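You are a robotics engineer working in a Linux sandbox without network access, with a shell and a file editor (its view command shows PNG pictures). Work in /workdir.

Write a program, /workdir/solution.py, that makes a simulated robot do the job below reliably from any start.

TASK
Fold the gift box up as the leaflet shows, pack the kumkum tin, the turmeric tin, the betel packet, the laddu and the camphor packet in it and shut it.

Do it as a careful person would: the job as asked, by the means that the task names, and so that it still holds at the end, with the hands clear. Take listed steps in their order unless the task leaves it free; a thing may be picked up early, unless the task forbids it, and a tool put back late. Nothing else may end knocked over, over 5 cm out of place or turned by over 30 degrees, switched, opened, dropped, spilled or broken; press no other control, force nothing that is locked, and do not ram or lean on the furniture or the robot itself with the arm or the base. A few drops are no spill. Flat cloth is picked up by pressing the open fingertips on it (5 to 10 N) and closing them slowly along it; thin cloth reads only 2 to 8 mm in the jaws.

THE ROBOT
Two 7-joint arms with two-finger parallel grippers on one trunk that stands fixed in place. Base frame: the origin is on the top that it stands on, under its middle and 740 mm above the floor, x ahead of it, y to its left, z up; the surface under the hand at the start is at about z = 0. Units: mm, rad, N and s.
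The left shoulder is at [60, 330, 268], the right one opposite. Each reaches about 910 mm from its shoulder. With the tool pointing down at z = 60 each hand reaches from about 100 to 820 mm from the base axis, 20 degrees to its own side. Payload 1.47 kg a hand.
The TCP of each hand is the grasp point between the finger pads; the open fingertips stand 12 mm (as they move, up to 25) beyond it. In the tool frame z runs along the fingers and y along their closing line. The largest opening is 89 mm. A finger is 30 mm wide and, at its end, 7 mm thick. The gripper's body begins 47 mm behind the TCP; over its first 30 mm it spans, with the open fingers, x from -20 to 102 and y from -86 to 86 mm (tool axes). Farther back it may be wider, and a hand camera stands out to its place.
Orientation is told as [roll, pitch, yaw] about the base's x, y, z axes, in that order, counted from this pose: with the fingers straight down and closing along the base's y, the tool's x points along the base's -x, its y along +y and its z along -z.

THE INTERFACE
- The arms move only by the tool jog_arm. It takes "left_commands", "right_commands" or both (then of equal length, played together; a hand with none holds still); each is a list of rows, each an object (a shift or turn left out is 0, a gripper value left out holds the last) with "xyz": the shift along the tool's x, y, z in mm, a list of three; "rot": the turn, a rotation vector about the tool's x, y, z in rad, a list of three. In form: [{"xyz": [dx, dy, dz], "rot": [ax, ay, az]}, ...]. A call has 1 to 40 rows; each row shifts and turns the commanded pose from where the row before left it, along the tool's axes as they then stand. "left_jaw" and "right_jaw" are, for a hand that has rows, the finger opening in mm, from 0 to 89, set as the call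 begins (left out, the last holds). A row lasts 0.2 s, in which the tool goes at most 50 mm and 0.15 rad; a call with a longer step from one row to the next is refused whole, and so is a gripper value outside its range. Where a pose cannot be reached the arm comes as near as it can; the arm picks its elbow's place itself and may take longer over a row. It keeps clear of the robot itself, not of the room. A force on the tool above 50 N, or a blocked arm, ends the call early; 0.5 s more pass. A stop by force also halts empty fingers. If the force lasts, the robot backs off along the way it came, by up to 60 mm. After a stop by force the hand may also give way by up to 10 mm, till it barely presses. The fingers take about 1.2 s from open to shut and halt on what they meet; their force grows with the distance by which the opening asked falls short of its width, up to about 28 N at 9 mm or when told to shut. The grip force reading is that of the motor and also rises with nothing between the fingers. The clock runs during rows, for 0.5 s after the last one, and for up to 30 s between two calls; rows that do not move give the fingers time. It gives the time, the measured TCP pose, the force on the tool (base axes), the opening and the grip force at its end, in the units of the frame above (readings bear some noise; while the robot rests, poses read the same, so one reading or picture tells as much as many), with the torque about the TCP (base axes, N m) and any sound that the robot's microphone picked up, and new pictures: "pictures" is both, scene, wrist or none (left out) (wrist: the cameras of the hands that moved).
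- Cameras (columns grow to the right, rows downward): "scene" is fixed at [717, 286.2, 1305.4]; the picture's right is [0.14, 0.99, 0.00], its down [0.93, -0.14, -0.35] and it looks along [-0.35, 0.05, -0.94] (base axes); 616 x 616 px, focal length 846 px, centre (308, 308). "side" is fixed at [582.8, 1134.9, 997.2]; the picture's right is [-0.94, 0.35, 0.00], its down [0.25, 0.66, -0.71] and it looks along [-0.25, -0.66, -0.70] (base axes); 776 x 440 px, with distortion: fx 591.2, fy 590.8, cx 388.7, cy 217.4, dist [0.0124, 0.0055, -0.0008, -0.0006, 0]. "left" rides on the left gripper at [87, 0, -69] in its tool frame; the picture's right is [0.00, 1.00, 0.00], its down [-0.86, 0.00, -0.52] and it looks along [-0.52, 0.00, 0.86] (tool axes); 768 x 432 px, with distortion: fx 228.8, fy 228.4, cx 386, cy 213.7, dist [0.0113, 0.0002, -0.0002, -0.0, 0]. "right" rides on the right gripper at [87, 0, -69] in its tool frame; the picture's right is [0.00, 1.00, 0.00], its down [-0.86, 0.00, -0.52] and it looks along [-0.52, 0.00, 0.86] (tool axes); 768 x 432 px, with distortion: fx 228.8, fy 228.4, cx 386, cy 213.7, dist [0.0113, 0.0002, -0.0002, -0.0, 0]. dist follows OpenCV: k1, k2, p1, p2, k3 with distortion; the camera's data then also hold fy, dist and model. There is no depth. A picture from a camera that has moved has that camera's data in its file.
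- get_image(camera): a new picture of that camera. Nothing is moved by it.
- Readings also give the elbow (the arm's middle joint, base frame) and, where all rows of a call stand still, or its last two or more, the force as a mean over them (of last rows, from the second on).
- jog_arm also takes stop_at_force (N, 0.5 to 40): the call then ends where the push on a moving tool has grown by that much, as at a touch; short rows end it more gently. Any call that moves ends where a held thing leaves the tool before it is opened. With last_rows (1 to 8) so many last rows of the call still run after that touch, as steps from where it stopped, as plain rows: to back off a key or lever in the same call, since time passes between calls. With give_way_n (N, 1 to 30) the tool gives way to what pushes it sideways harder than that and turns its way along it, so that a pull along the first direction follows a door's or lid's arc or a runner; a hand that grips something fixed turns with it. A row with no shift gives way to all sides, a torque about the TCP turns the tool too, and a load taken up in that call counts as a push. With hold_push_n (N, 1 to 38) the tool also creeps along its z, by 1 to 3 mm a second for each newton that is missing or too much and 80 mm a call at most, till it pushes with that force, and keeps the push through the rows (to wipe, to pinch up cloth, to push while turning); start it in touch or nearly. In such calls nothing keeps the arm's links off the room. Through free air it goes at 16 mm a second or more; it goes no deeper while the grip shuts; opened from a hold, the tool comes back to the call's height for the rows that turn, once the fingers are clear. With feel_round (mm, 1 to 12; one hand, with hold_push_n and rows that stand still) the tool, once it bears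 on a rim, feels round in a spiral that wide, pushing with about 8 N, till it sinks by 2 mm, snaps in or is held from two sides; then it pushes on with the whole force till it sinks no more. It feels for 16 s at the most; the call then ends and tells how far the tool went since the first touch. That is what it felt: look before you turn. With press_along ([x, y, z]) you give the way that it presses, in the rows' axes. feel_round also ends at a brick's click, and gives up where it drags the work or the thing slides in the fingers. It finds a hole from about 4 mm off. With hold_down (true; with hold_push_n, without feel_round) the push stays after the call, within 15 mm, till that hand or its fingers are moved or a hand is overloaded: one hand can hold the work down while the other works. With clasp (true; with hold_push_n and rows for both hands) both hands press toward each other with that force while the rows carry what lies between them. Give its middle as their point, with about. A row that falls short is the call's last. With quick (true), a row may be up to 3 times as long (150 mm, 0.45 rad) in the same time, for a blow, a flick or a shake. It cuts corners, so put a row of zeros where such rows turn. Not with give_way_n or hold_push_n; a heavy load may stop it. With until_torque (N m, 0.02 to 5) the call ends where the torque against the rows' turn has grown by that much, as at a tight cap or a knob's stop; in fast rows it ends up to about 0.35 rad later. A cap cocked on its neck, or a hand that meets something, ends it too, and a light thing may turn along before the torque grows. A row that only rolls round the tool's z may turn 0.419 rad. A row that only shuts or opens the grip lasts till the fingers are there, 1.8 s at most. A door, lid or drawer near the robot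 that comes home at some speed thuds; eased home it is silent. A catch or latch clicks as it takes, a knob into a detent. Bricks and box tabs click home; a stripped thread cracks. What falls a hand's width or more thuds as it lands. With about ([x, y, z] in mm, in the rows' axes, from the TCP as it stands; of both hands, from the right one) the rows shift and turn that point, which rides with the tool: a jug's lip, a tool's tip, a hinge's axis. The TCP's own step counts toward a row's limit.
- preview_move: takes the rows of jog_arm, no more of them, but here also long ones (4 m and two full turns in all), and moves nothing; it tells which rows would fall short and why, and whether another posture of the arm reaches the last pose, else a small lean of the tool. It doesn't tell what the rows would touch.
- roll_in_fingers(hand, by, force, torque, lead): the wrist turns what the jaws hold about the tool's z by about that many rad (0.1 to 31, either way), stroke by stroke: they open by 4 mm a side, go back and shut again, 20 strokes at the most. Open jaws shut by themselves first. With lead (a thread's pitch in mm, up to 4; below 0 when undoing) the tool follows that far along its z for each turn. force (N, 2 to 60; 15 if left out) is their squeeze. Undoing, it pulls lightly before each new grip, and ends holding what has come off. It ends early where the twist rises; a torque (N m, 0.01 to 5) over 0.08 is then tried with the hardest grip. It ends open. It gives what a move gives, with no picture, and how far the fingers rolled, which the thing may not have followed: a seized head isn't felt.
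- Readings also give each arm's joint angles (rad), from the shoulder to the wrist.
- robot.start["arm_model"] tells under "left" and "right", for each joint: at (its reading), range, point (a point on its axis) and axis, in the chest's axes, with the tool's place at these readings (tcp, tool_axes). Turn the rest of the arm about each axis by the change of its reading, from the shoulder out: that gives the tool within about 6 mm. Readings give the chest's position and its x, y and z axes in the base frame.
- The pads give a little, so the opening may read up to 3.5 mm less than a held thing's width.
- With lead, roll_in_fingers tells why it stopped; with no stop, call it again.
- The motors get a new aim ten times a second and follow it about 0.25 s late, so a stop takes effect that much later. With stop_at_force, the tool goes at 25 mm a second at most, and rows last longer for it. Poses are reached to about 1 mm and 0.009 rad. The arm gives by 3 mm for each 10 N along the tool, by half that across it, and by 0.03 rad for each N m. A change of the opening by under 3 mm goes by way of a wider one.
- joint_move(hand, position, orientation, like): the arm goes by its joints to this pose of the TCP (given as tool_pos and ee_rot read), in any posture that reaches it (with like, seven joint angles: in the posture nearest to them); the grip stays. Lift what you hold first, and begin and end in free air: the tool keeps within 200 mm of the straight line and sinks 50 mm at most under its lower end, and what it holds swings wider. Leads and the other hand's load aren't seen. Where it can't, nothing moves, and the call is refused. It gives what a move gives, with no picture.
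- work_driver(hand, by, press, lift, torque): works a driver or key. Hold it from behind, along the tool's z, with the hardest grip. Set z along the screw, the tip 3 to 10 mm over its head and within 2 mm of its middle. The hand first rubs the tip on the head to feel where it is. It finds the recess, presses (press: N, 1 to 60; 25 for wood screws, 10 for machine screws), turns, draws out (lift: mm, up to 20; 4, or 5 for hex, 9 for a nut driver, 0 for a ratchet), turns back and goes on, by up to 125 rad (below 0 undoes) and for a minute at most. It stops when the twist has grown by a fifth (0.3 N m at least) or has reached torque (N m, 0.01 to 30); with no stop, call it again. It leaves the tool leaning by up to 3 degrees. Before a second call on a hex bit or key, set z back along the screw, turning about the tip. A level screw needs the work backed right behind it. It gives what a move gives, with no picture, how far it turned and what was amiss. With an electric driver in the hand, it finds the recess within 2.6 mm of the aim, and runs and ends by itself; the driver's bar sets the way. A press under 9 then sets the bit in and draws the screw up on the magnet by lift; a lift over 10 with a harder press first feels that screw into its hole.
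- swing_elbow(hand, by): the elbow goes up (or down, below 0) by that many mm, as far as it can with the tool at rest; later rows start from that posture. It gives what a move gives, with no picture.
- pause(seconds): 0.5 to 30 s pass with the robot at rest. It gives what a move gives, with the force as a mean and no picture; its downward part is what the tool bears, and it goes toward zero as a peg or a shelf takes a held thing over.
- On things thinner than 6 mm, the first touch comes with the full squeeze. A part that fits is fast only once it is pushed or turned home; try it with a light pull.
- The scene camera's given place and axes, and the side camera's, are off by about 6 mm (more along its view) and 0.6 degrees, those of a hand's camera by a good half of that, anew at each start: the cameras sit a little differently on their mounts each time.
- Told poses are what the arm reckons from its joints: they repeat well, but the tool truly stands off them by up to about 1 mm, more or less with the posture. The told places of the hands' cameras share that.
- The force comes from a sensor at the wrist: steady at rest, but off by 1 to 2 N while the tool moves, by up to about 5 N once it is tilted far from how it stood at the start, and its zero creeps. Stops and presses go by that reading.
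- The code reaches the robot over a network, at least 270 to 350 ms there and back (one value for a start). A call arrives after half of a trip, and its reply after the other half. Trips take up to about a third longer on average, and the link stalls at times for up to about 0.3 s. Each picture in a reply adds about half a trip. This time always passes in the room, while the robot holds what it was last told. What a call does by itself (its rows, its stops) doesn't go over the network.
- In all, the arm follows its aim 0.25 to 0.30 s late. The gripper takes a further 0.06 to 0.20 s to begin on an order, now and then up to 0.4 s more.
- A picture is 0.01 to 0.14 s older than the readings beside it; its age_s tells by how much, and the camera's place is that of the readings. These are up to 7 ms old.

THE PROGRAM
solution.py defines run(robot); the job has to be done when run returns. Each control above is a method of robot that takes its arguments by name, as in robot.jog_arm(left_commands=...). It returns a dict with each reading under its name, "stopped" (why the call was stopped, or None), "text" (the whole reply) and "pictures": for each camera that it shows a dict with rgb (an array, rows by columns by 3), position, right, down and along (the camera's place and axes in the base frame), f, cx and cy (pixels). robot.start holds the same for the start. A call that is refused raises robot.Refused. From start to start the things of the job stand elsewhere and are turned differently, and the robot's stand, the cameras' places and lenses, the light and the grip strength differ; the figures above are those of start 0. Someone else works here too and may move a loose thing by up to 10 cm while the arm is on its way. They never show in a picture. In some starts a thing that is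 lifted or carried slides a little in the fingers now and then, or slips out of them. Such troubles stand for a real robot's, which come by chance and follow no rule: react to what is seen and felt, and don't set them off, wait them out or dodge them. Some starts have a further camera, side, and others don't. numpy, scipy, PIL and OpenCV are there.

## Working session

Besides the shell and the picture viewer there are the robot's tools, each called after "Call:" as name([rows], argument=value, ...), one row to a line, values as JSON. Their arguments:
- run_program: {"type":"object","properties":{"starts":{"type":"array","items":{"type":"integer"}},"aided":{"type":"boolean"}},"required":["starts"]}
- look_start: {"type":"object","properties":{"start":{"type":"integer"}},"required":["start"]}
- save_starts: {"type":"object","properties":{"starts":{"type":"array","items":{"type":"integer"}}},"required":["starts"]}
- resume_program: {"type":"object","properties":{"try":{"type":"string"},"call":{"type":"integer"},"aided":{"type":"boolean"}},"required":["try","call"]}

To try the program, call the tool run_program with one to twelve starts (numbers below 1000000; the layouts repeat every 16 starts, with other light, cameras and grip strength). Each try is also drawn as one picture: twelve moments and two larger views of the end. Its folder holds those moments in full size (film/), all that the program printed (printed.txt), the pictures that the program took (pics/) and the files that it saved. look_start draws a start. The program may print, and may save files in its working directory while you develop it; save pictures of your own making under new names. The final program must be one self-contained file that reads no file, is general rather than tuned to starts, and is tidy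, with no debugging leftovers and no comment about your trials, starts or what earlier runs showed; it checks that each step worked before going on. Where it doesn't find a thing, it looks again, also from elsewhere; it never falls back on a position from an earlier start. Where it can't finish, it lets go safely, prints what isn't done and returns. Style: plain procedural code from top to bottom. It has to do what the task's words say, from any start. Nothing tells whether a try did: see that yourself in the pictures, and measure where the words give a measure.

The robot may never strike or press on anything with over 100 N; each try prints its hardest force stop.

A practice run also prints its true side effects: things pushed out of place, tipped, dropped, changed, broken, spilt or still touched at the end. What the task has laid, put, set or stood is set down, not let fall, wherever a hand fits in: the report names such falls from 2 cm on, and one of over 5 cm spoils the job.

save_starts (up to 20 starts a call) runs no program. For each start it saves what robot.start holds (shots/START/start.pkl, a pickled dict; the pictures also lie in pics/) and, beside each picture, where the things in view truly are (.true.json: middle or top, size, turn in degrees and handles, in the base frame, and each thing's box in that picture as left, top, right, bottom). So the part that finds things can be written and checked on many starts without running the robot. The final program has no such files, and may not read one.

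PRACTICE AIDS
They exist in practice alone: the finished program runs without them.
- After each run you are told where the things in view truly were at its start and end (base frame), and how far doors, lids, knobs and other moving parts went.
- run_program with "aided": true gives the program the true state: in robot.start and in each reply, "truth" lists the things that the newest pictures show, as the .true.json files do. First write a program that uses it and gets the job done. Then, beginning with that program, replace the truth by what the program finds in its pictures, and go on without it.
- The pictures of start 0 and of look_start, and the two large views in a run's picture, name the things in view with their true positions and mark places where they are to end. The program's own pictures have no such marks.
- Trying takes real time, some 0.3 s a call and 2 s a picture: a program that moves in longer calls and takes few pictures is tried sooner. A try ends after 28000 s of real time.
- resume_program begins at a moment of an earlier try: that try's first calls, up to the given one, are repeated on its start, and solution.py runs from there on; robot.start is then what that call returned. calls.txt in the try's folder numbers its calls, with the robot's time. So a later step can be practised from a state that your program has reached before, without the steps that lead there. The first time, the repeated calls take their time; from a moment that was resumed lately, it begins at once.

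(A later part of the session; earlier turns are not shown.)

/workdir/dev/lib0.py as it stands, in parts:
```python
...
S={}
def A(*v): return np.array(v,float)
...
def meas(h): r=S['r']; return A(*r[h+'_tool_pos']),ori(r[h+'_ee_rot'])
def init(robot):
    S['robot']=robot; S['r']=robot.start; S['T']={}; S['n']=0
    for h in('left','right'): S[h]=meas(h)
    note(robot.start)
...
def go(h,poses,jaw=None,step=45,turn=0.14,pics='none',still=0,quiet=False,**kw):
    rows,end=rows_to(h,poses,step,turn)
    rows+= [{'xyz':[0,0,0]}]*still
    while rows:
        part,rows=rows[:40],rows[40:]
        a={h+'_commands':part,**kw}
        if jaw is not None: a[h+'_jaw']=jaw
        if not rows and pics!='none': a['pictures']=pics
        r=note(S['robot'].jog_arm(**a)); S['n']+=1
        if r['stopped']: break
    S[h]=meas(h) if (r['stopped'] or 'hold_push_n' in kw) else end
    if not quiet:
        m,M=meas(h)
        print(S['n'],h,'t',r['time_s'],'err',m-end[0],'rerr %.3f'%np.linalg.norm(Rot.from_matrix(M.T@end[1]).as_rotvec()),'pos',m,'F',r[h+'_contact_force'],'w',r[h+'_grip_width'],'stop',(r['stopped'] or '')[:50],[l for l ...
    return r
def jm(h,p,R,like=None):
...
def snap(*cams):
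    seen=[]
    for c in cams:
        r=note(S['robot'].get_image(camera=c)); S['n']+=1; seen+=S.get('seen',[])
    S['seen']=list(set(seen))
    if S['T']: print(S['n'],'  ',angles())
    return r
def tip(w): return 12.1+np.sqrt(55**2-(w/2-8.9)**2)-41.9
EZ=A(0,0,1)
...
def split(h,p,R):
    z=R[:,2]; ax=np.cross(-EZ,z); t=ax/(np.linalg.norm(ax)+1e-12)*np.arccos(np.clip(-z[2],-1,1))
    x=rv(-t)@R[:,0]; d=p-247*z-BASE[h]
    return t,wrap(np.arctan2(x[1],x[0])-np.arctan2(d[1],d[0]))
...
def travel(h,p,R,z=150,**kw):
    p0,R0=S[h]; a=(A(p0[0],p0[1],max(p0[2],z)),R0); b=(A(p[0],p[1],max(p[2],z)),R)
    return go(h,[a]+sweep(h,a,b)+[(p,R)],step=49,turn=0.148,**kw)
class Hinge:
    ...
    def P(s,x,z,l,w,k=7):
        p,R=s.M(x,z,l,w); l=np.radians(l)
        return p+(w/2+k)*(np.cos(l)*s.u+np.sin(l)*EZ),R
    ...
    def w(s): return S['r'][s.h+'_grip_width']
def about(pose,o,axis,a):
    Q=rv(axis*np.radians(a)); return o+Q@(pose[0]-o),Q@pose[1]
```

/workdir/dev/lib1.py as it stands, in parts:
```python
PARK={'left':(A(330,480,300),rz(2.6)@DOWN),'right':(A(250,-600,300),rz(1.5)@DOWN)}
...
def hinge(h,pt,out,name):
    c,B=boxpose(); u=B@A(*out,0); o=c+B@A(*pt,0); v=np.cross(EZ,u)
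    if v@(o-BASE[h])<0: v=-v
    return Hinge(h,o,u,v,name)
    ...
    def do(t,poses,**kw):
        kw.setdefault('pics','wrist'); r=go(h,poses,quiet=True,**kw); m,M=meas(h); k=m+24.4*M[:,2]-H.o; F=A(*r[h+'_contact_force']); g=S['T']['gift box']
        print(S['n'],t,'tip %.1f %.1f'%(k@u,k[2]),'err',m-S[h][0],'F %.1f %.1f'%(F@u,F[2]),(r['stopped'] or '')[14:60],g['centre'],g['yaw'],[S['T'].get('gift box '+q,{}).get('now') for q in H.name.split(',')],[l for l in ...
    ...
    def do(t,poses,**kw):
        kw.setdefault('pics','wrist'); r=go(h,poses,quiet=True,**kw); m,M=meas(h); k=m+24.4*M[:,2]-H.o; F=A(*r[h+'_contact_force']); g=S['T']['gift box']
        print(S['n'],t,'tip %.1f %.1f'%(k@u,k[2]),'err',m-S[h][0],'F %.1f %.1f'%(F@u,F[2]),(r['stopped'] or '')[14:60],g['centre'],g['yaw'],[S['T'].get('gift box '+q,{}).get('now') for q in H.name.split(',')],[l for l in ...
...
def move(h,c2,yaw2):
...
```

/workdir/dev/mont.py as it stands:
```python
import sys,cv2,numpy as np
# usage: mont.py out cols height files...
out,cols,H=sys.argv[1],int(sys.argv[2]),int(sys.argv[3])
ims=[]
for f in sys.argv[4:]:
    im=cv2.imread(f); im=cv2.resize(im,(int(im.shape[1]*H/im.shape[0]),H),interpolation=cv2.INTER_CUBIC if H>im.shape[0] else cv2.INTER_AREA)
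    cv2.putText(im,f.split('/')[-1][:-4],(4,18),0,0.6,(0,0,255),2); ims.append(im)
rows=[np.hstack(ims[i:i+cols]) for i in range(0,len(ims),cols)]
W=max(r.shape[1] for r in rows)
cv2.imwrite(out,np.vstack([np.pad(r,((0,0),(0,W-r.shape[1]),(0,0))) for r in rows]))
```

Call:
resume_program(try="052_start6", call=162, aided=true)

```text
start 6: the program ran to its end; ended at 541 s after 63 calls; force stops 0; side effects: none; picture: runs/053_start6/film.png
truly, at the start (base frame, mm): gift box middle [587.0, 462.0, 2.0], turned -127.0 degrees; kumkum tin middle [439.0, 122.0, 19.0], turned 19.0 degrees; gift box inside top [588.0, 461.0, 3.0], turned -127.0 degrees; turmeric tin middle [507.0, 169.0, 19.0], turned 23.0 degrees; betel packet middle [360.0, 256.0, 19.0], turned 31.0 degrees; laddu middle [435.0, 211.0, 24.0], turned 27.0 degrees; camphor packet middle [434.0, 302.0, 19.0], turned 35.0 degrees; gift box right front ear middle [439.0, 415.0, 2.0], turned to -0.0 degrees (shut 90.0, open 0.0); gift box inner wall middle [470.0, 551.0, 2.0], turned to -0.0 degrees (shut 90.0, open 0.0); gift box wall top middle [492.0, 534.0, 2.0], turned to -0.0 degrees (shut 90.0, open 0.0); gift box front wall middle [515.0, 516.0, 2.0], turned to -0.0 degrees (shut 90.0, open 0.0); gift box right side middle [510.0, 361.0, 2.0], turned to 0.0 degrees (shut 90.0, open 0.0); gift box left front ear middle [592.0, 618.0, 2.0], turned to -0.0 degrees (shut 90.0, open 0.0); gift box leaflet middle [459.0, 803.0, 133.0], turned 36.0 degrees; purple felt board middle [435.0, 211.0, 5.0], turned 29.0 degrees; gift box right back ear middle [582.0, 307.0, 2.0], turned to 0.0 degrees (shut 90.0, open 0.0)
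truly, at the end (base frame, mm): gift box middle [227.0, 62.0, 2.0], turned 179.0 degrees; kumkum tin middle [442.0, 126.0, 19.0], turned 20.0 degrees; gift box inside top [227.0, 61.0, 4.0], turned 179.0 degrees; turmeric tin middle [509.0, 174.0, 19.0], turned 24.0 degrees; betel packet middle [361.0, 259.0, 19.0], turned 32.0 degrees; laddu middle [437.0, 215.0, 24.0], turned 28.0 degrees; camphor packet middle [434.0, 306.0, 19.0], turned 36.0 degrees; gift box lid flap middle [223.0, -192.0, 6.0], turned to 4.2 degrees (shut 90.0, open 0.0); gift box lid middle [224.0, -112.0, 3.0], turned to 2.2 degrees (shut 90.0, open 0.0); gift box left lid wing middle [340.0, -117.0, 3.0], turned to -0.1 degrees (shut 90.0, open 0.0); gift box right lid wing middle [108.0, -113.0, 3.0], turned to 0.3 degrees (shut 90.0, open 0.0); gift box back wall middle [226.0, -27.0, 2.0], turned to -1.5 degrees (shut 90.0, open 0.0); gift box left back ear middle [300.0, -5.0, 28.0], turned to 79.8 degrees (shut 90.0, open 0.0); gift box right back ear middle [153.0, 0.0, 28.0], turned to 84.7 degrees (shut 90.0, open 0.0); gift box left side middle [329.0, 61.0, 28.0], turned to 89.7 degrees (shut 90.0, open 0.0); gift box right side middle [126.0, 64.0, 28.0], turned to 89.7 degrees (shut 90.0, open 0.0)
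truly, parts that move: gift box right front ear turns from 90 (shut) to 0 (open) degrees: -0 at the start, -0 to 90.2 on the way, 89.6 at the end; gift box inner wall turns from 90 (shut) to 0 (open) degrees: -0 at the start, -0 to 102 on the way, 87.1 at the end; gift box wall top turns from 90 (shut) to 0 (open) degrees: -0 at the start, -0 to 93.9 on the way, 92.1 at the end; gift box front wall turns from 90 (shut) to 0 (open) degrees: -0 at the start, -0 to 90.6 on the way, 89.5 at the end; gift box right side turns from 90 (shut) to 0 (open) degrees: 0 at the start, 0 to 89.7 on the way, 89.7 at the end; gift box left front ear turns from 90 (shut) to 0 (open) degrees: -0 at the start, -0 to 89.6 on the way, 89.6 at the end; gift box right back ear turns from 90 (shut) to 0 (open) degrees: 0 at the start, 0 to 84.7 on the way, 84.7 at the end; gift box left back ear turns from 90 (shut) to 0 (open) degrees: 79.8 at the start, 79.8 to 79.8 on the way, 79.8 at the end
M 0.07  [227.0, 62.0, 2.0] 0 [0.3, 2.2, -1.5] []
41 over tipmid -15.4 116.7 lean 55.6 w 0.0 gf 22.8 F -1.0 0.0 M 0.08  [227.0, 62.0, 2.0] 0 [0.3, 2.2, -1.5] []
42 back tipmid -2.8 123.3 lean 0.7 w 0.0 gf 22.6 F -0.3 0.0 M 0.04  [227.0, 62.0, 2.0] 0 [0.3, 2.2, -1.5] []
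43 open tipmid -2.9 123.7 lean 0.8 w 40.2 gf 0.1 F -0.4 -0.1 M 0.07  [227.0, 62.0, 2.0] 0 [0.3, 2.2, -1.5] []
44 up tipmid -3.8 217.1 lean 0.7 w 40.2 gf 0.1 F -0.7 0.1 M 0.10  [227.0, 62.0, 2.0] 0 [0.3, 2.2, -1.5] []
46 press tipmid 1.5 101.2 lean 0.4 w 88.9 gf 0.0 F -0.5 -0.1 M 0.07  [227.0, 62.0, 2.0] 0 [4.2, 2.2, -1.5] []
47 pinch tipmid -1.3 97.6 lean 0.4 w 72.9 gf 0.0 F -0.2 0.0 M 0.03  [227.0, 62.0, 2.0] 0 [4.2, 2.2, -1.5] []
48 tilt tipmid -3.8 111.2 lean 16.1 w 72.9 gf 0.0 F -1.1 -0.4 M 0.16  [227.0, 62.0, 2.0] 0 [4.2, 2.2, -1.5] []
49 free tipmid 2.2 124.2 lean 12.3 w 88.9 gf 0.0 F -0.8 -0.6 M 0.14  [227.0, 62.0, 2.0] 0 [4.2, 2.2, -1.5] []
50 open tipmid 19.7 123.8 lean 3.1 w 51.9 gf 0.1 F -0.4 -0.1 M 0.05  [227.0, 62.0, 2.0] 0 [4.2, 2.2, -1.5] []
51 press tipmid 19.3 100.9 lean 0.3 w 51.9 gf 0.2 F -0.5 0.0 M 0.08  [227.0, 62.0, 2.0] 0 [4.2, 2.2, -1.5] []
52 pinch tipmid 19.5 101.0 lean 0.3 w 0.0 gf 20.2 F -0.3 0.2 M 0.04  [227.0, 62.0, 2.0] 0 [4.2, 2.2, -1.5] []
53 lift tipmid 19.8 119.2 lean 0.3 w 0.0 gf 20.5 F -0.3 0.1 M 0.05  [227.0, 62.0, 2.0] 0 [4.2, 2.2, -1.5] []
theta 53.13010235415599 [ 223.1 -162.6    0. ]
54 lean tipmid 11.3 133.3 lean 40.1 w 0.0 gf 20.2 F -2.3 -0.7 M 0.32  [227.0, 62.0, 2.0] 0 [4.2, 2.2, -1.5] []
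55 open tipmid 7.8 137.5 lean 40.1 w 69.4 gf 0.0 F -2.3 -0.5 M 0.31  [227.0, 62.0, 2.0] 0 [4.2, 2.2, -1.5] []
56 free tipmid 16.1 111.3 lean 0.3 w 69.4 gf 0.1 F -0.7 0.5 M 0.09  [227.0, 62.0, 2.0] 0 [4.2, 2.2, -1.5] []
57 close tipmid 15.8 110.0 lean 0.1 w 0.0 gf 19.6 F -0.3 0.0 M 0.05  [227.0, 62.0, 2.0] 0 [4.2, 2.2, -1.5] []
58 up tipmid 10.8 124.2 lean 0.1 w 0.0 gf 21.6 F -0.5 -0.2 M 0.06  [227.0, 62.0, 2.0] 0 [4.2, 2.2, -1.5] []
59 over tipmid -6.6 121.5 lean 20.2 w 0.0 gf 21.7 F -1.2 -0.7 M 0.20  [227.0, 62.0, 2.0] 0 [4.2, 2.2, -1.5] []
60 back tipmid -1.5 122.7 lean 0.1 w 0.0 gf 21.6 F -0.2 -0.1 M 0.03  [227.0, 62.0, 2.0] 0 [4.2, 2.2, -1.5] []
61 open tipmid -1.4 123.1 lean 0.2 w 40.2 gf 0.1 F -0.0 0.1 M 0.00  [227.0, 62.0, 2.0] 0 [4.2, 2.2, -1.5] []
62 up tipmid -1.4 216.5 lean 0.1 w 40.2 gf 0.0 F -0.4 -0.6 M 0.06  [227.0, 62.0, 2.0] 0 [4.2, 2.2, -1.5] []
63    box [227.0, 62.0, 2.0] yaw 179.0 tilt 0 | bw=-2 lbe=80 llw=-0 ls=90 l=2 lf=4 rbe=85 rlw=0 rs=90
```

```bash
cd /workdir; cut -c1-200 runs/053_start6/printed.txt
```

```text
1    box [306.0, -86.0, 2.0] yaw 165.0 tilt 0 | bw=-0 fw=90 iw=85 lbe=80 ls=90 rbe=85 rfe=90 rs=90 wt=94
3 pinch tipmid 0.2 20.9 lean -0.0 w 9.8 gf 27.6 F 0.2 0.1 M -0.07  [306.0, -86.0, 2.0] 0 [89.5] []
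4 move tipmid 120.6 22.4 lean -0.1 w 9.8 gf 27.1 F 0.3 0.1 M -0.03  [234.0, 60.0, 3.0] 0 [89.5] []
5 open tipmid 0.2 22.3 lean -0.1 w 39.8 gf 0.0 F 0.4 0.2 M -0.07  [235.0, 59.0, 2.0] 0 [89.5] []
6 up tipmid 0.3 112.1 lean -0.3 w 39.8 gf 0.0 F 0.7 -0.1 M -0.11  [235.0, 59.0, 2.0] 0 [89.5] []
7 left t 418.4 err [-0.2  0.3  2.6] rerr 0.004 pos [329.8 480.3 302.6] F [0.1, 0.3, 0.0] w 39.8 stop  []
8    box [235.0, 59.0, 2.0] yaw -180.0 tilt 0 | wt=92
10 press tipmid 4.9 0.5 lean -0.5 w 90.9 gf 4.5 F -4.7 24.1 M -0.67  [239.0, 60.0, 3.0] 0 [0.8, 1.5, -1.3] []
11 pinch tipmid 6.1 1.3 lean -1.2 w 81.5 gf 24.2 F 1.2 30.6 M -1.39  [239.0, 60.0, 3.0] 0 [1.3, 1.5, -1.3] []
12 tilt tipmid -0.7 4.5 lean 14.2 w 74.5 gf 1.0 F -0.1 3.9 M -0.24  6 (right hand): the held thing left the tool; [236.0, 60.0, 3.0] 0 [0.0, 1.5, -1.5] []
13 free tipmid 4.9 18.6 lean 12.1 w 88.9 gf 0.1 F 0.7 0.7 M -0.15  [236.0, 60.0, 2.0] 0 [0.0, 2.4, -1.5] []
14 open tipmid 21.6 17.9 lean 3.1 w 52.6 gf 0.0 F 0.9 0.1 M -0.14  [236.0, 60.0, 2.0] 0 [0.0, 2.4, -1.5] []
15 press tipmid 22.4 0.6 lean -0.6 w 56.6 gf 8.6 F -7.1 23.2 M -0.74  [240.0, 62.0, 4.0] 0 [0.4, 1.8, -1.5] []
16 pinch tipmid 30.3 3.1 lean 0.2 w 32.4 gf 24.9 F 6.8 22.8 M -0.60  [238.0, 62.0, 3.0] 0 [4.4, 1.6, -1.5] []
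17 lift tipmid 22.3 9.2 lean -0.1 w 0.0 gf 22.7 F 0.8 0.2 M -0.14  4 (right hand): the held thing left the tool; [227.0, 63.0, 2.0] 0 [-0.3, 2.4, -1.5] []
theta 8.323963757566977 [ 308.7 -131.     0. ]
18 lean tipmid 27.9 35.3 lean 40.1 w 0.0 gf 23.3 F 1.0 2.0 M -0.31  [227.0, 63.0, 2.0] 0 [-0.3, 2.4, -1.5] []
19 open tipmid 24.0 39.6 lean 40.0 w 69.8 gf 0.1 F 0.7 2.1 M -0.29  [227.0, 63.0, 2.0] 0 [-0.3, 2.4, -1.5] []
20 free tipmid 18.0 6.9 lean 0.3 w 70.6 gf 0.1 F 0.9 0.4 M -0.13  [227.0, 63.0, 2.0] 0 [-0.3, 2.4, -1.5] []
21 close tipmid 17.1 4.4 lean 0.3 w 0.0 gf 23.1 F 0.7 0.2 M -0.13  [227.0, 62.0, 2.0] 0 [-0.1, 2.0, -1.5] []
22 up tipmid 13.2 18.3 lean 0.4 w 0.0 gf 22.6 F 0.4 -0.1 M -0.07  [227.0, 62.0, 2.0] 0 [-0.1, 2.3, -1.5] []
23 over tipmid -12.8 10.6 lean 55.0 w 0.0 gf 23.2 F 1.1 3.8 M -0.57  [227.0, 62.0, 2.0] 0 [-0.1, 2.2, -1.5] []
24 back tipmid 0.8 17.2 lean 0.1 w 0.0 gf 22.6 F 0.8 0.2 M -0.11  [227.0, 62.0, 2.0] 0 [-0.1, 2.2, -1.5] []
25 open tipmid 0.6 17.6 lean 0.0 w 40.2 gf 0.1 F 0.4 0.3 M -0.06  [227.0, 62.0, 2.0] 0 [-0.1, 2.2, -1.5] []
26 up tipmid -0.1 109.9 lean 0.2 w 40.2 gf 0.1 F 0.3 0.2 M -0.05  [227.0, 62.0, 2.0] 0 [-0.1, 2.2, -1.5] []
28 press tipmid 1.5 97.6 lean 0.4 w 88.9 gf 0.1 F -0.3 0.2 M 0.05  [227.0, 62.0, 2.0] 0 [0.3, 2.2, -1.5] []
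29 pinch tipmid -0.2 93.9 lean 0.3 w 72.9 gf 0.1 F -0.3 0.3 M 0.06  [227.0, 62.0, 2.0] 0 [0.3, 2.2, -1.5] []
30 tilt tipmid -3.1 107.5 lean 16.2 w 72.9 gf 0.1 F -0.6 -0.5 M 0.12  [227.0, 62.0, 2.0] 0 [0.3, 2.2, -1.5] []
31 free tipmid 2.5 120.7 lean 12.3 w 88.9 gf 0.2 F -0.3 -0.5 M 0.07  [227.0, 62.0, 2.0] 0 [0.3, 2.2, -1.5] []
32 open tipmid 20.0 120.2 lean 3.2 w 52.6 gf 0.0 F -0.4 0.2 M 0.06  [227.0, 62.0, 2.0] 0 [0.3, 2.2, -1.5] []
33 press tipmid 18.8 101.8 lean 0.7 w 52.6 gf 0.0 F -0.4 0.0 M 0.07  [227.0, 62.0, 2.0] 0 [0.3, 2.2, -1.5] []
34 pinch tipmid 19.2 102.4 lean 0.7 w 0.0 gf 17.4 F -0.2 -0.1 M 0.04  [227.0, 62.0, 2.0] 0 [0.3, 2.2, -1.5] []
35 lift tipmid 18.7 120.4 lean 0.7 w 0.0 gf 17.3 F -0.4 0.0 M 0.07  [227.0, 62.0, 2.0] 0 [0.3, 2.2, -1.5] []
theta 53.13010235415599 [ 136.8 -126.5    0. ]
36 lean tipmid 11.7 135.5 lean 40.7 w 0.0 gf 16.9 F -0.8 -0.5 M 0.16  [227.0, 62.0, 2.0] 0 [0.3, 2.2, -1.5] []
37 open tipmid 7.9 139.8 lean 40.6 w 69.8 gf 0.1 F -1.0 -0.4 M 0.17  [227.0, 62.0, 2.0] 0 [0.3, 2.2, -1.5] []
38 free tipmid 14.9 112.1 lean 0.7 w 69.8 gf 0.0 F -0.5 -0.2 M 0.09  [227.0, 62.0, 2.0] 0 [0.3, 2.2, -1.5] []
39 close tipmid 14.8 110.7 lean 0.8 w 0.0 gf 22.8 F -0.6 0.2 M 0.09  [227.0, 62.0, 2.0] 0 [0.3, 2.2, -1.5] []
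40 up tipmid 10.2 124.4 lean 0.8 w 0.0 gf 22.4 F -0.4 0.2 M 0.07  [227.0, 62.0, 2.0] 0 [0.3, 2.2, -1.5] []
41 over tipmid -15.4 116.7 lean 55.6 w 0.0 gf 22.8 F -1.0 0.0 M 0.08  [227.0, 62.0, 2.0] 0 [0.3, 2.2, -1.5] []
42 back tipmid -2.8 123.3 lean 0.7 w 0.0 gf 22.6 F -0.3 0.0 M 0.04  [227.0, 62.0, 2.0] 0 [0.3, 2.2, -1.5] []
43 open tipmid -2.9 123.7 lean 0.8 w 40.2 gf 0.1 F -0.4 -0.1 M 0.07  [227.0, 62.0, 2.0] 0 [0.3, 2.2, -1.5] []
44 up tipmid -3.8 217.1 lean 0.7 w 40.2 gf 0.1 F -0.7 0.1 M 0.10  [227.0, 62.0, 2.0] 0 [0.3, 2.2, -1.5] []
46 press tipmid 1.5 101.2 lean 0.4 w 88.9 gf 0.0 F -0.5 -0.1 M 0.07  [227.0, 62.0, 2.0] 0 [4.2, 2.2, -1.5] []
47 pinch tipmid -1.3 97.6 lean 0.4 w 72.9 gf 0.0 F -0.2 0.0 M 0.03  [227.0, 62.0, 2.0] 0 [4.2, 2.2, -1.5] []
48 tilt tipmid -3.8 111.2 lean 16.1 w 72.9 gf 0.0 F -1.1 -0.4 M 0.16  [227.0, 62.0, 2.0] 0 [4.2, 2.2, -1.5] []
49 free tipmid 2.2 124.2 lean 12.3 w 88.9 gf 0.0 F -0.8 -0.6 M 0.14  [227.0, 62.0, 2.0] 0 [4.2, 2.2, -1.5] []
50 open tipmid 19.7 123.8 lean 3.1 w 51.9 gf 0.1 F -0.4 -0.1 M 0.05  [227.0, 62.0, 2.0] 0 [4.2, 2.2, -1.5] []
51 press tipmid 19.3 100.9 lean 0.3 w 51.9 gf 0.2 F -0.5 0.0 M 0.08  [227.0, 62.0, 2.0] 0 [4.2, 2.2, -1.5] []
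52 pinch tipmid 19.5 101.0 lean 0.3 w 0.0 gf 20.2 F -0.3 0.2 M 0.04  [227.0, 62.0, 2.0] 0 [4.2, 2.2, -1.5] []
53 lift tipmid 19.8 119.2 lean 0.3 w 0.0 gf 20.5 F -0.3 0.1 M 0.05  [227.0, 62.0, 2.0] 0 [4.2, 2.2, -1.5] []
theta 53.13010235415599 [ 223.1 -162.6    0. ]
54 lean tipmid 11.3 133.3 lean 40.1 w 0.0 gf 20.2 F -2.3 -0.7 M 0.32  [227.0, 62.0, 2.0] 0 [4.2, 2.2, -1.5] []
55 open tipmid 7.8 137.5 lean 40.1 w 69.4 gf 0.0 F -2.3 -0.5 M 0.31  [227.0, 62.0, 2.0] 0 [4.2, 2.2, -1.5] []
56 free tipmid 16.1 111.3 lean 0.3 w 69.4 gf 0.1 F -0.7 0.5 M 0.09  [227.0, 62.0, 2.0] 0 [4.2, 2.2, -1.5] []
57 close tipmid 15.8 110.0 lean 0.1 w 0.0 gf 19.6 F -0.3 0.0 M 0.05  [227.0, 62.0, 2.0] 0 [4.2, 2.2, -1.5] []
58 up tipmid 10.8 124.2 lean 0.1 w 0.0 gf 21.6 F -0.5 -0.2 M 0.06  [227.0, 62.0, 2.0] 0 [4.2, 2.2, -1.5] []
59 over tipmid -6.6 121.5 lean 20.2 w 0.0 gf 21.7 F -1.2 -0.7 M 0.20  [227.0, 62.0, 2.0] 0 [4.2, 2.2, -1.5] []
60 back tipmid -1.5 122.7 lean 0.1 w 0.0 gf 21.6 F -0.2 -0.1 M 0.03  [227.0, 62.0, 2.0] 0 [4.2, 2.2, -1.5] []
61 open tipmid -1.4 123.1 lean 0.2 w 40.2 gf 0.1 F -0.0 0.1 M 0.00  [227.0, 62.0, 2.0] 0 [4.2, 2.2, -1.5] []
62 up tipmid -1.4 216.5 lean 0.1 w 40.2 gf 0.0 F -0.4 -0.6 M 0.06  [227.0, 62.0, 2.0] 0 [4.2, 2.2, -1.5] []
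63    box [227.0, 62.0, 2.0] yaw 179.0 tilt 0 | bw=-2 lbe=80 llw=-0 ls=90 l=2 lf=4 rbe=85 rlw=0 rs=90
```

```bash
cd /workdir; ls runs/053_start6/pics | grep png | head -14 | tr '\n' ' '; grep -n "press\|pinch\|tilt\|lift\|theta" runs/031_start6/printed.txt | head -24 | cut -c1-200; P=runs/053_start6/pics; python3 dev/mont.py /tmp/m.png 2 432 $(ls $P/*.png | sed -n '3,8p')
```

```text
211_left.png 212_left.png 218_left.png 220_scene.png 224_right.png 226_right.png 229_right.png 231_right.png 233_right.png 235_right.png 236_right.png 239_right.png 244_right.png 246_right.png 1:1    box [257.0, -17.0, 2.0] yaw 144.0 tilt 0 | bw=0 fw=2 iw=2 lbe=-0 lfe=-1 llw=1 ls=76 rs=74 wt=2
2:3 pinch tipmid 0.3 17.5 lean 0.0 w 2.7 gf 25.1 F 0.0 0.0 M -0.10  [258.0, -17.0, 2.0] 1 [89.8] []
7:9 pinch tipmid -0.0 18.7 lean 0.0 w 2.7 gf 24.9 F -0.6 0.4 M -0.01  [257.0, -17.0, 2.0] 1 [89.8] []
12:14    box [256.0, -19.0, 2.0] yaw 144.0 tilt 0 | bw=-0 fw=2 iw=2 ls=84 rbe=-4 rfe=-4 rlw=0 rs=84 wt=2
```

View /tmp/m.png

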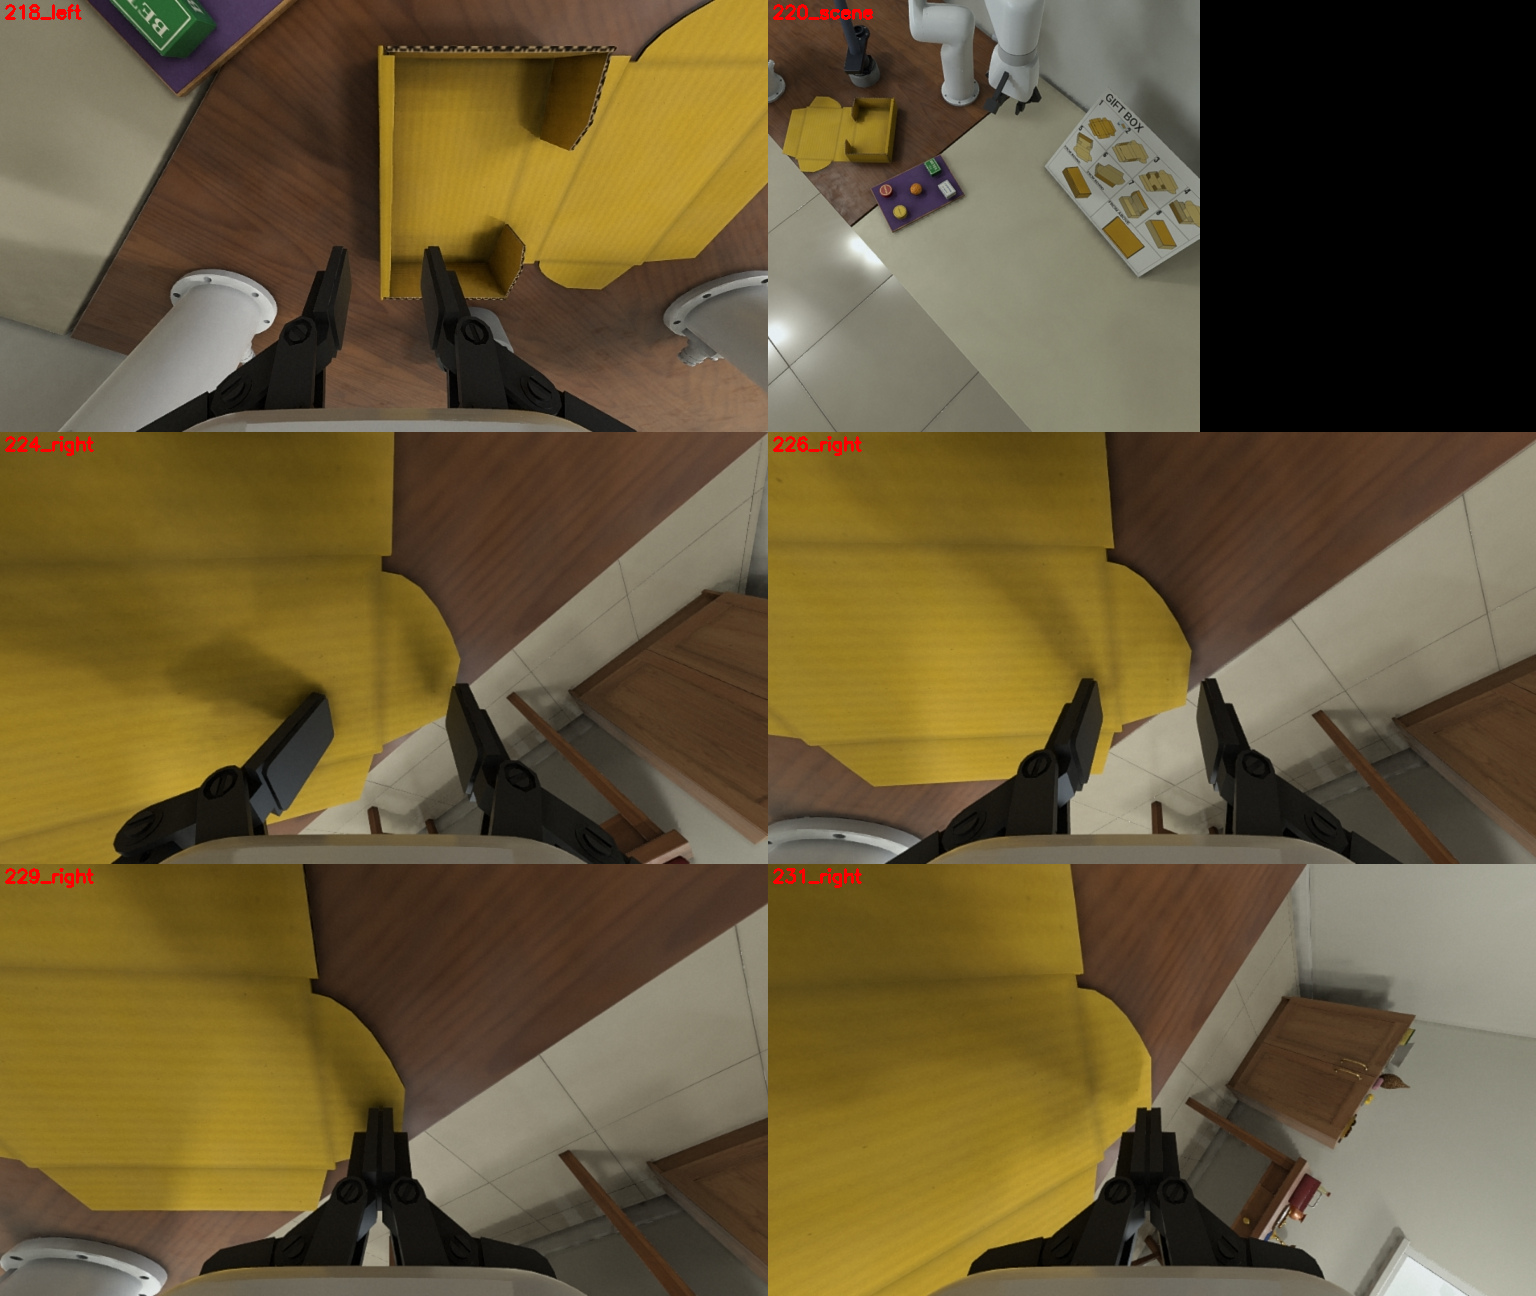

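```bash
cd /workdir; for r in 026 025 024 023; do echo == $r; grep -h " press \| pinch \| tilt \| lift \|theta\| lean tip\| up tip\| over " runs/${r}_start6/printed.txt | head -24 | cut -c1-170; done
```

```text
== 026
4 up tipmid 1.2 122.8 lean 0.3 w 49.5 gf 0.1 F 0.4 -0.2 M -0.04  [264.0, -19.0, 3.0] 1 [74.8] []
7 press tipmid 8.2 1.2 lean -0.6 w 90.1 gf 2.4 F -5.6 17.2 M -0.48  [265.0, -19.0, 2.0] 0 [0.7] []
8 pinch tipmid 10.3 2.1 lean -1.2 w 81.9 gf 22.0 F 4.3 20.3 M -0.84  [265.0, -19.0, 2.0] 0 [1.6] []
9 tilt tipmid 5.0 7.3 lean 15.9 w 73.7 gf 1.1 F -2.2 4.2 M 0.05  [259.0, -16.0, 2.0] 0 [8.0] []
12 press tipmid 23.1 1.4 lean -0.8 w 63.2 gf 6.1 F -4.7 14.6 M -0.46  [261.0, -17.0, 2.0] 0 [8.0] []
13 pinch tipmid 29.5 4.2 lean -0.8 w 39.4 gf 23.8 F 6.5 19.8 M -0.49  [261.0, -17.0, 2.0] 0 [11.5] []
14 lift tipmid 25.0 16.9 lean -0.5 w 14.8 gf 27.4 F 2.1 6.3 M -0.37  [249.0, -11.0, 2.0] 0 [24.9] []
theta 23.23073098046652 [331.8 -68.2   0. ]
15 lean tipmid 21.1 40.2 lean 39.6 w 12.5 gf 21.2 F -1.0 8.0 M 0.00  [250.0, -11.0, 2.0] 0 [66.2] []
19 up tipmid 12.3 22.1 lean -0.7 w 14.4 gf 23.5 F -3.6 11.0 M -0.47  [245.0, -7.0, 2.0] 0 [62.7] []
20 over tipmid -11.3 14.4 lean 43.2 w 2.7 gf 15.4 F -1.4 4.8 M 0.07  [259.0, -17.0, 2.0] 0 [133.0] []
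23 up tipmid -1.1 110.5 lean 0.0 w 40.2 gf 0.1 F 0.0 -0.4 M -0.00  [257.0, -17.0, 2.0] 0 [76.3] []
26 pinch tipmid -1.4 26.8 lean 0.0 w 2.7 gf 24.6 F 0.3 0.2 M -0.07  [256.0, -19.0, 2.0] 0 [-1.1, 89.5] []
33 up tipmid -36.7 116.1 lean -0.1 w 30.0 gf 0.1 F 0.2 -0.2 M -0.03  [255.0, -33.0, 2.0] 0 [82.5, 76.6] []
34    box [255.0, -33.0, 2.0] yaw 152.0 tilt 0 | bw=-1 fw=1 iw=1 lbe=-0 lfe=82 ls=77 rfe=0 rs=74 wt=1
== 025
1    box [595.0, 474.0, 5.0] yaw -127.0 tilt 1 | bw=0 fw=0 iw=-0 l=0 rbe=0 rfe=-0 rlw=0 rs=88 wt=-0
9 lift tipmid 0.1 280.5 lean 0.2 w 2.7 gf 18.8 F -0.6 -0.8 M 0.12  [573.0, 448.0, 187.0] 48 [42.4, -0.0, 0.0] []
13 up tipmid -0.6 203.8 lean 0.2 w 49.5 gf 0.1 F 0.4 -0.3 M -0.07  [312.0, -68.0, 2.0] 0 [74.8, -0.0, -0.1] []
== 024
1    box [595.0, 474.0, 5.0] yaw -127.0 tilt 1 | bw=0 fw=0 iw=-0 l=0 rbe=0 rfe=-0 rlw=0 rs=88 wt=-0
7 lift tipmid 0.5 120.2 lean -0.1 w 2.7 gf 18.7 F 0.1 -0.1 M -0.01  [587.0, 468.0, 62.0] 23 [66.5, -0.0, 0.0] []
8 lift tipmid -0.0 220.3 lean 0.0 w 2.7 gf 18.5 F -0.0 -0.9 M 0.04  [574.0, 449.0, 128.0] 47 [43.0, -0.0, 0.0] []
9    box [574.0, 449.0, 127.0] yaw -126.0 tilt 47 | bw=-1 fw=0 iw=-0 l=0 rbe=0 rfe=-0 rlw=0 rs=43 wt=-0
13 up tipmid 8.3 201.4 lean 0.0 w 49.5 gf 0.0 F -0.1 -0.3 M 0.00  [424.0, 126.0, 34.0] 7 [74.5, -1.4, -1.3] []
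== 023
1 press tipmid 7.4 1.3 lean -0.5 w 90.1 gf 2.1 F -1.9 9.5 M -0.14  [587.0, 462.0, 2.0] 0 [0.0] []
2 pinch tipmid 7.7 2.1 lean -1.2 w 78.0 gf 13.4 F 4.9 14.5 M -0.51  [591.0, 464.0, 2.0] 0 [0.8] []
7 press tipmid 21.8 0.9 lean -0.4 w 61.6 gf 2.7 F -3.5 10.4 M -0.21  [588.0, 462.0, 2.0] 0 [5.7] []
8 pinch tipmid 24.1 4.4 lean -1.1 w 35.5 gf 24.0 F 4.5 18.7 M -0.47  [594.0, 467.0, 2.0] 0 [9.4] []
23    box [595.0, 474.0, 5.0] yaw -127.0 tilt 1 | bw=0 fw=0 iw=-0 l=0 rbe=0 rfe=-0 rlw=0 rs=88 wt=-0
```

```bash
cd /workdir; grep -l "th10" runs/*/printed.txt; for r in $(grep -l "th10" runs/*/printed.txt); do echo == $r; grep "touch\|z0\| in \|th10\|th25\|th45\|th70\|th90" $r | cut -c1-170; done; sed -n 1,200p runs/053_start6/calls.txt | sed -n '186,192p'
```

```text
runs/028_start6/printed.txt
== runs/028_start6/printed.txt
8 right t 256.8 err [1.5 0.4 8.3] rerr 0.007 pos [ 319.2 -136.5   27.8] F [0.2, -0.5, 0.1] w 0.0 stop stopped in row 8 (right hand): the force on the to []
11 touch tipmid 95.1 2.3 lean -4.6 w 39.8 gf 0.1 F 0.1 0.3 M -0.01  9 (left hand): the force on the tool changed  [302.0, -89.0, 2.0] 0 [-0.0, 1.0, 1.2] []
z0 0.7367472744951549
12 in tipmid 89.2 2.3 lean -4.2 w 41.0 gf 3.6 F 7.9 -0.2 M 0.18  [302.0, -89.0, 2.0] 0 [-0.0, 1.0, 1.0] []
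13 th10 tipmid 87.0 19.8 lean -1.9 w 41.0 gf 3.0 F 7.1 0.0 M 0.08  [302.0, -90.0, 2.0] 0 [6.2, 4.6, 4.1] []
14 th25 tipmid 75.0 47.0 lean 0.0 w 39.8 gf 0.0 F 0.1 0.0 M -0.03  [302.0, -90.0, 2.0] 0 [-0.0, 0.1, 0.1] []
15 th45 tipmid 54.2 78.0 lean 0.0 w 39.8 gf 0.0 F 0.2 -0.3 M -0.02  [302.0, -90.0, 2.0] 0 [-0.0, 0.1, 0.1] []
16 th70 tipmid 18.6 91.1 lean 0.0 w 39.8 gf 0.1 F -0.1 -0.2 M 0.01  [302.0, -89.0, 2.0] 0 [-0.0, 0.1, 0.1] []
17 th90 tipmid -18.7 88.3 lean 0.0 w 39.8 gf 0.0 F -0.1 -0.2 M 0.02  [302.0, -89.0, 2.0] 0 [-0.0, 0.1, 0.1] []
186 459.6 s jog_arm
187 461.2 s jog_arm
188 462.8 s jog_arm
189 466.2 s jog_arm
190 467.3 s jog_arm
191 468.8 s jog_arm
192 471.3 s jog_arm
```

```bash
cd /workdir; python3 - <<'EOF'
import re
s=open('dev/lib0.py').read()
s=s.replace("""    S[h]=meas(h) if (r['stopped'] or 'hold_push_n' in kw) else end
""","""    S[h]=meas(h) if (r['stopped'] or 'hold_push_n' in kw) else end
    if not r['stopped'] and np.linalg.norm(meas(h)[0]-S[h][0])>5+0.8*np.linalg.norm(r[h+'_contact_force']):
        print('SHORT',meas(h)[0]-S[h][0],[l for l in r['text'].split('\\n') if not l.startswith(('left_','right_','chest','time'))],r[h+'_joint angles']); raise SystemExit
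""")
open('dev/lib0.py','w').write(s)
EOF
cat >> dev/lib1.py <<'EOF'
def stage1(H,L,jaw,zs,ls):
    h=H.h; x0=L+5-89
    def I(x,z,l,w): return H.P(x,z,l,w,0)
    travel(h,*I(x0,11,0,89),jaw=89,quiet=True,z=120)
    H.do('touch',[I(x0,-6,0,89)],step=1,stop_at_force=3,pics='none')
    z0=(meas(h)[0]-I(x0,0,0,89)[0])[2]; print('z0',z0)
    H.do('press',[I(x0,z0-3,0,89)],still=1,pics='none')
    H.do('pinch',[I(x0+3,z0-6,0,80)],jaw=jaw,still=4,pics='wrist')
    for z,l in zip(zs,ls):
        H.do('tilt',[I(x0+6,z0+z,l,74)],turn=0.08,still=1,pics='wrist')
    H.do('free',[I(x0+2,12,12,89)],jaw=89,still=0,pics='wrist')
def stage23(H,L,top,hold=5,pics='none'):
    h=H.h; ax=np.cross(H.u,EZ); w=L+10
    H.do('open',[H.M(L/2,18,3,w)],jaw=w,still=1,pics='wrist')
    H.do('press',[H.M(L/2,-3,0,w)],still=0,step=12,pics=pics)
    H.do('pinch',[H.M(L/2,-3,0,52)],jaw=0,still=2,pics=pics)
    H.do('lift',[H.M(L/2,L*0.3,0,12)],step=5,pics='wrist')
    m,M=meas(h); k=m+tip(H.w())*M[:,2]-H.o
    th=0.3
    for _ in range(20): th=np.arcsin(np.clip((k[2]+H.w()*np.tan(th)-3)/L,0,0.8))
    H.o=H.o+H.u*(k@H.u+H.w()/2-L*np.cos(th)); print('theta',np.degrees(th),H.o)
    p0=S[h]
    H.do('lean',[about(p0,H.o+1.5*EZ,ax,l) for l in range(8,41,8)],turn=0.145,still=3,pics='wrist')
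    H.do('open',[],jaw=70,still=2,pics=pics)
    H.do('free',[H.M(L*0.4,50,10,70),H.M(L*0.4,30,0,70),H.M(L*0.4,6,0,70)],pics='wrist')
    H.do('close',[H.M(L*0.4,10,0,70)],jaw=0,still=1,pics=pics)
    H.do('up',[H.M(L*0.3,18,0,3)],step=4,pics='wrist')
    m,M=meas(h); H.o=H.o+H.u*((m-H.o)@H.u); p0=H.M(0,17,0,3)
    H.do('over',[about(p0,H.o+1.5*EZ,ax,l) for l in np.linspace(0,top,6)],turn=0.145,still=hold,pics='wrist')
    H.do('back',[about(p0,H.o+1.5*EZ,ax,l) for l in np.linspace(top,0,6)],turn=0.145,pics=pics)
    H.do('open',[],jaw=40,still=1,pics=pics)
    H.do('up',[H.M(0,110,0,3)],pics='wrist')
EOF
cat > dev/e38.py <<'EOF'
def run(robot):
    init(robot); snap('left')
    move('left',A(200,70,0),180)
    travel('left',*PARK['left'],z=200); snap('scene')
    a=('right',(-97,190),(-1,0),'left lid wing,lid,back wall')
    stage1(hinge(*a),43,0,(-8,-9,-10,-11),(4,8,12,16)); stage23(hinge(*a),43,55)
    a=('right',(0,233),(0,1),'lid flap,lid,back wall')
    H=hinge(*a); H.v=A(1,0,0)
    stage1(H,42,62,(-8,-9,-10,-11),(4,8,12,16))
    H=hinge(*a); H.v=A(1,0,0); stage23(H,42,20)
    snap('scene')
EOF
cat dev/lib0.py dev/lib1.py dev/e38.py > solution.py
```

```text
(no output)
```

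Call:
resume_program(try="052_start6", call=162, aided=true)

```text
start 6: the program ran to its end; ended at 449 s after 22 calls; force stops 0; side effects: none; picture: runs/054_start6/film.png
truly, at the start (base frame, mm): gift box middle [587.0, 462.0, 2.0], turned -127.0 degrees; kumkum tin middle [439.0, 122.0, 19.0], turned 19.0 degrees; gift box inside top [588.0, 461.0, 3.0], turned -127.0 degrees; turmeric tin middle [507.0, 169.0, 19.0], turned 23.0 degrees; betel packet middle [360.0, 256.0, 19.0], turned 31.0 degrees; laddu middle [435.0, 211.0, 24.0], turned 27.0 degrees; camphor packet middle [434.0, 302.0, 19.0], turned 35.0 degrees; gift box right front ear middle [439.0, 415.0, 2.0], turned to -0.0 degrees (shut 90.0, open 0.0); gift box inner wall middle [470.0, 551.0, 2.0], turned to -0.0 degrees (shut 90.0, open 0.0); gift box wall top middle [492.0, 534.0, 2.0], turned to -0.0 degrees (shut 90.0, open 0.0); gift box front wall middle [515.0, 516.0, 2.0], turned to -0.0 degrees (shut 90.0, open 0.0); gift box right side middle [510.0, 361.0, 2.0], turned to 0.0 degrees (shut 90.0, open 0.0); gift box left front ear middle [592.0, 618.0, 2.0], turned to -0.0 degrees (shut 90.0, open 0.0); gift box leaflet middle [459.0, 803.0, 133.0], turned 36.0 degrees; purple felt board middle [435.0, 211.0, 5.0], turned 29.0 degrees; gift box right back ear middle [582.0, 307.0, 2.0], turned to 0.0 degrees (shut 90.0, open 0.0)
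truly, at the end (base frame, mm): gift box middle [154.0, 78.0, 2.0], turned 175.0 degrees; kumkum tin middle [442.0, 126.0, 19.0], turned 20.0 degrees; gift box inside top [154.0, 77.0, 4.0], turned 175.0 degrees; turmeric tin middle [509.0, 174.0, 19.0], turned 24.0 degrees; betel packet middle [361.0, 259.0, 19.0], turned 32.0 degrees; laddu middle [437.0, 215.0, 24.0], turned 28.0 degrees; camphor packet middle [434.0, 306.0, 19.0], turned 36.0 degrees; gift box left lid wing middle [256.0, -107.0, 3.0], turned to 1.0 degrees (shut 90.0, open 0.0); gift box lid middle [140.0, -95.0, 2.0], turned to 2.2 degrees (shut 90.0, open 0.0); gift box lid flap middle [134.0, -175.0, 5.0], turned to 4.2 degrees (shut 90.0, open 0.0); gift box left back ear middle [222.0, 7.0, 28.0], turned to 79.8 degrees (shut 90.0, open 0.0); gift box back wall middle [147.0, -11.0, 2.0], turned to -1.9 degrees (shut 90.0, open 0.0); gift box wall top middle [159.0, 140.0, 52.0], turned to 92.3 degrees (shut 90.0, open 0.0); gift box left front ear middle [231.0, 134.0, 27.0], turned to 89.6 degrees (shut 90.0, open 0.0); gift box left side middle [256.0, 70.0, 28.0], turned to 89.7 degrees (shut 90.0, open 0.0); gift box front wall middle [159.0, 143.0, 27.0], turned to 89.4 degrees (shut 90.0, open 0.0)
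truly, parts that move: gift box right front ear turns from 90 (shut) to 0 (open) degrees: -0 at the start, -0 to 89.6 on the way, 89.6 at the end; gift box inner wall turns from 90 (shut) to 0 (open) degrees: -0 at the start, -0 to 86.9 on the way, 86.9 at the end; gift box wall top turns from 90 (shut) to 0 (open) degrees: -0 at the start, -0 to 93.9 on the way, 92.3 at the end; gift box front wall turns from 90 (shut) to 0 (open) degrees: -0 at the start, -0 to 89.5 on the way, 89.4 at the end; gift box right side turns from 90 (shut) to 0 (open) degrees: 0 at the start, 0 to 89.7 on the way, 89.7 at the end; gift box left front ear turns from 90 (shut) to 0 (open) degrees: -0 at the start, -0 to 89.6 on the way, 89.6 at the end; gift box right back ear turns from 90 (shut) to 0 (open) degrees: 0 at the start, 0 to 84.7 on the way, 84.7 at the end; gift box left side turns from 90 (shut) to 0 (open) degrees: 89.8 at the start, 89.7 to 89.8 on the way, 89.7 at the end
27.6 F 0.1 0.0 M -0.05  [305.0, -86.0, 2.0] 0 [89.5] []
4 move tipmid 121.3 21.8 lean -0.1 w 9.8 gf 27.8 F 0.2 -0.6 M -0.02  [200.0, 69.0, 2.0] 0 [89.5] []
5 open tipmid 0.3 23.0 lean 0.1 w 39.8 gf 0.0 F 0.7 0.1 M -0.11  [200.0, 70.0, 2.0] 0 [89.5] []
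6 up tipmid 0.4 112.4 lean -0.1 w 39.8 gf 0.0 F -0.1 0.1 M -0.00  [200.0, 70.0, 2.0] 0 [89.5] []
7 left t 416.7 err [-103.3 -307.3  -86.2] rerr 0.449 pos [226.7 172.7 213.8] F [0.1, 0.4, -0.1] w 39.8 stop stopped in row 7 (left hand): the arm was blocked  []
8    box [200.0, 70.0, 2.0] yaw -180.0 tilt 0 | bw=-0 fw=90 iw=87 lbe=80 lfe=90 ls=90 rbe=85 rs=90 wt=92
10 touch tipmid 2.8 3.0 lean 0.1 w 88.9 gf 0.1 F 0.4 1.6 M -0.17  11 (right hand): the force on the tool change [200.0, 70.0, 5.0] 1 [0.8, 2.0, -1.0] []
z0 3.075782654890265
11 press tipmid 3.6 1.6 lean -1.0 w 89.3 gf 0.2 F -3.1 13.2 M -0.83  [201.0, 70.0, 4.0] 1 [0.7, 2.0, -1.0] []
12 pinch tipmid 5.8 1.3 lean -1.5 w 78.8 gf 25.0 F -4.0 34.3 M -1.11  [203.0, 70.0, 4.0] 1 [0.8, 2.0, -1.0] []
13 tilt tipmid 5.3 2.7 lean 1.0 w 79.6 gf 27.2 F -5.4 39.4 M -1.89  [203.0, 71.0, 4.0] 1 [5.0, 2.0, -1.0] []
14 tilt tipmid 9.7 -2.4 lean 9.1 w 37.8 gf 3.3 F 4.8 15.0 M 0.31  [183.0, 73.0, 2.0] 0 [-0.0, 1.3, -1.7] []
15 tilt tipmid 18.9 2.6 lean 10.2 w 0.0 gf 17.9 F 1.9 13.8 M -0.06  1 (right hand): the held thing left the tool; [175.0, 72.0, 2.0] 0 [-0.2, 1.4, -1.8] []
16 tilt tipmid 10.3 2.6 lean 17.4 w 0.0 gf 17.4 F 13.7 30.4 M 0.22  [166.0, 74.0, 2.0] 1 [-0.4, 1.2, -1.8] []
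17 free tipmid 1.4 12.4 lean 11.5 w 73.3 gf 0.1 F 0.4 0.6 M -0.11  [162.0, 76.0, 2.0] 1 [0.0, 1.9, -1.8] []
18 open tipmid 18.2 15.5 lean 2.7 w 52.3 gf 0.1 F 0.7 0.2 M -0.12  [162.0, 76.0, 2.0] 1 [0.0, 2.3, -1.8] []
19 press tipmid 18.4 0.7 lean -1.1 w 56.6 gf 9.7 F -5.7 26.7 M -0.46  [165.0, 78.0, 3.0] 0 [0.3, 1.7, -1.8] []
20 pinch tipmid 21.5 1.7 lean -1.6 w 46.0 gf 24.2 F -0.7 33.3 M -0.98  [165.0, 78.0, 3.0] 0 [1.4, 1.7, -1.8] []
21 lift tipmid 17.8 8.8 lean -0.5 w 0.0 gf 20.6 F 0.5 -0.1 M -0.08  4 (right hand): the held thing left the tool; [154.0, 78.0, 2.0] 1 [1.0, 2.2, -1.9] []
theta 7.7866875945008385 [ 220.8 -118.6    0. ]
SHORT [17.5 -0.7 -8.4] ['right hand out of reach, approached as far as the arm can: row 3 (row 3: joint 1 at its end (1 is at the shoulder); short by 4.0 mm and 0.07 rad)', "right joints allow a turn about the tool's z of: [4.363, -1.745]", 'hardest press of base, trunk or arm so far: 59 N', 'stops so far: 1'] [3.061, 1.133, -1.548, 2.932, 1.389, 0.805, -1.292]
```

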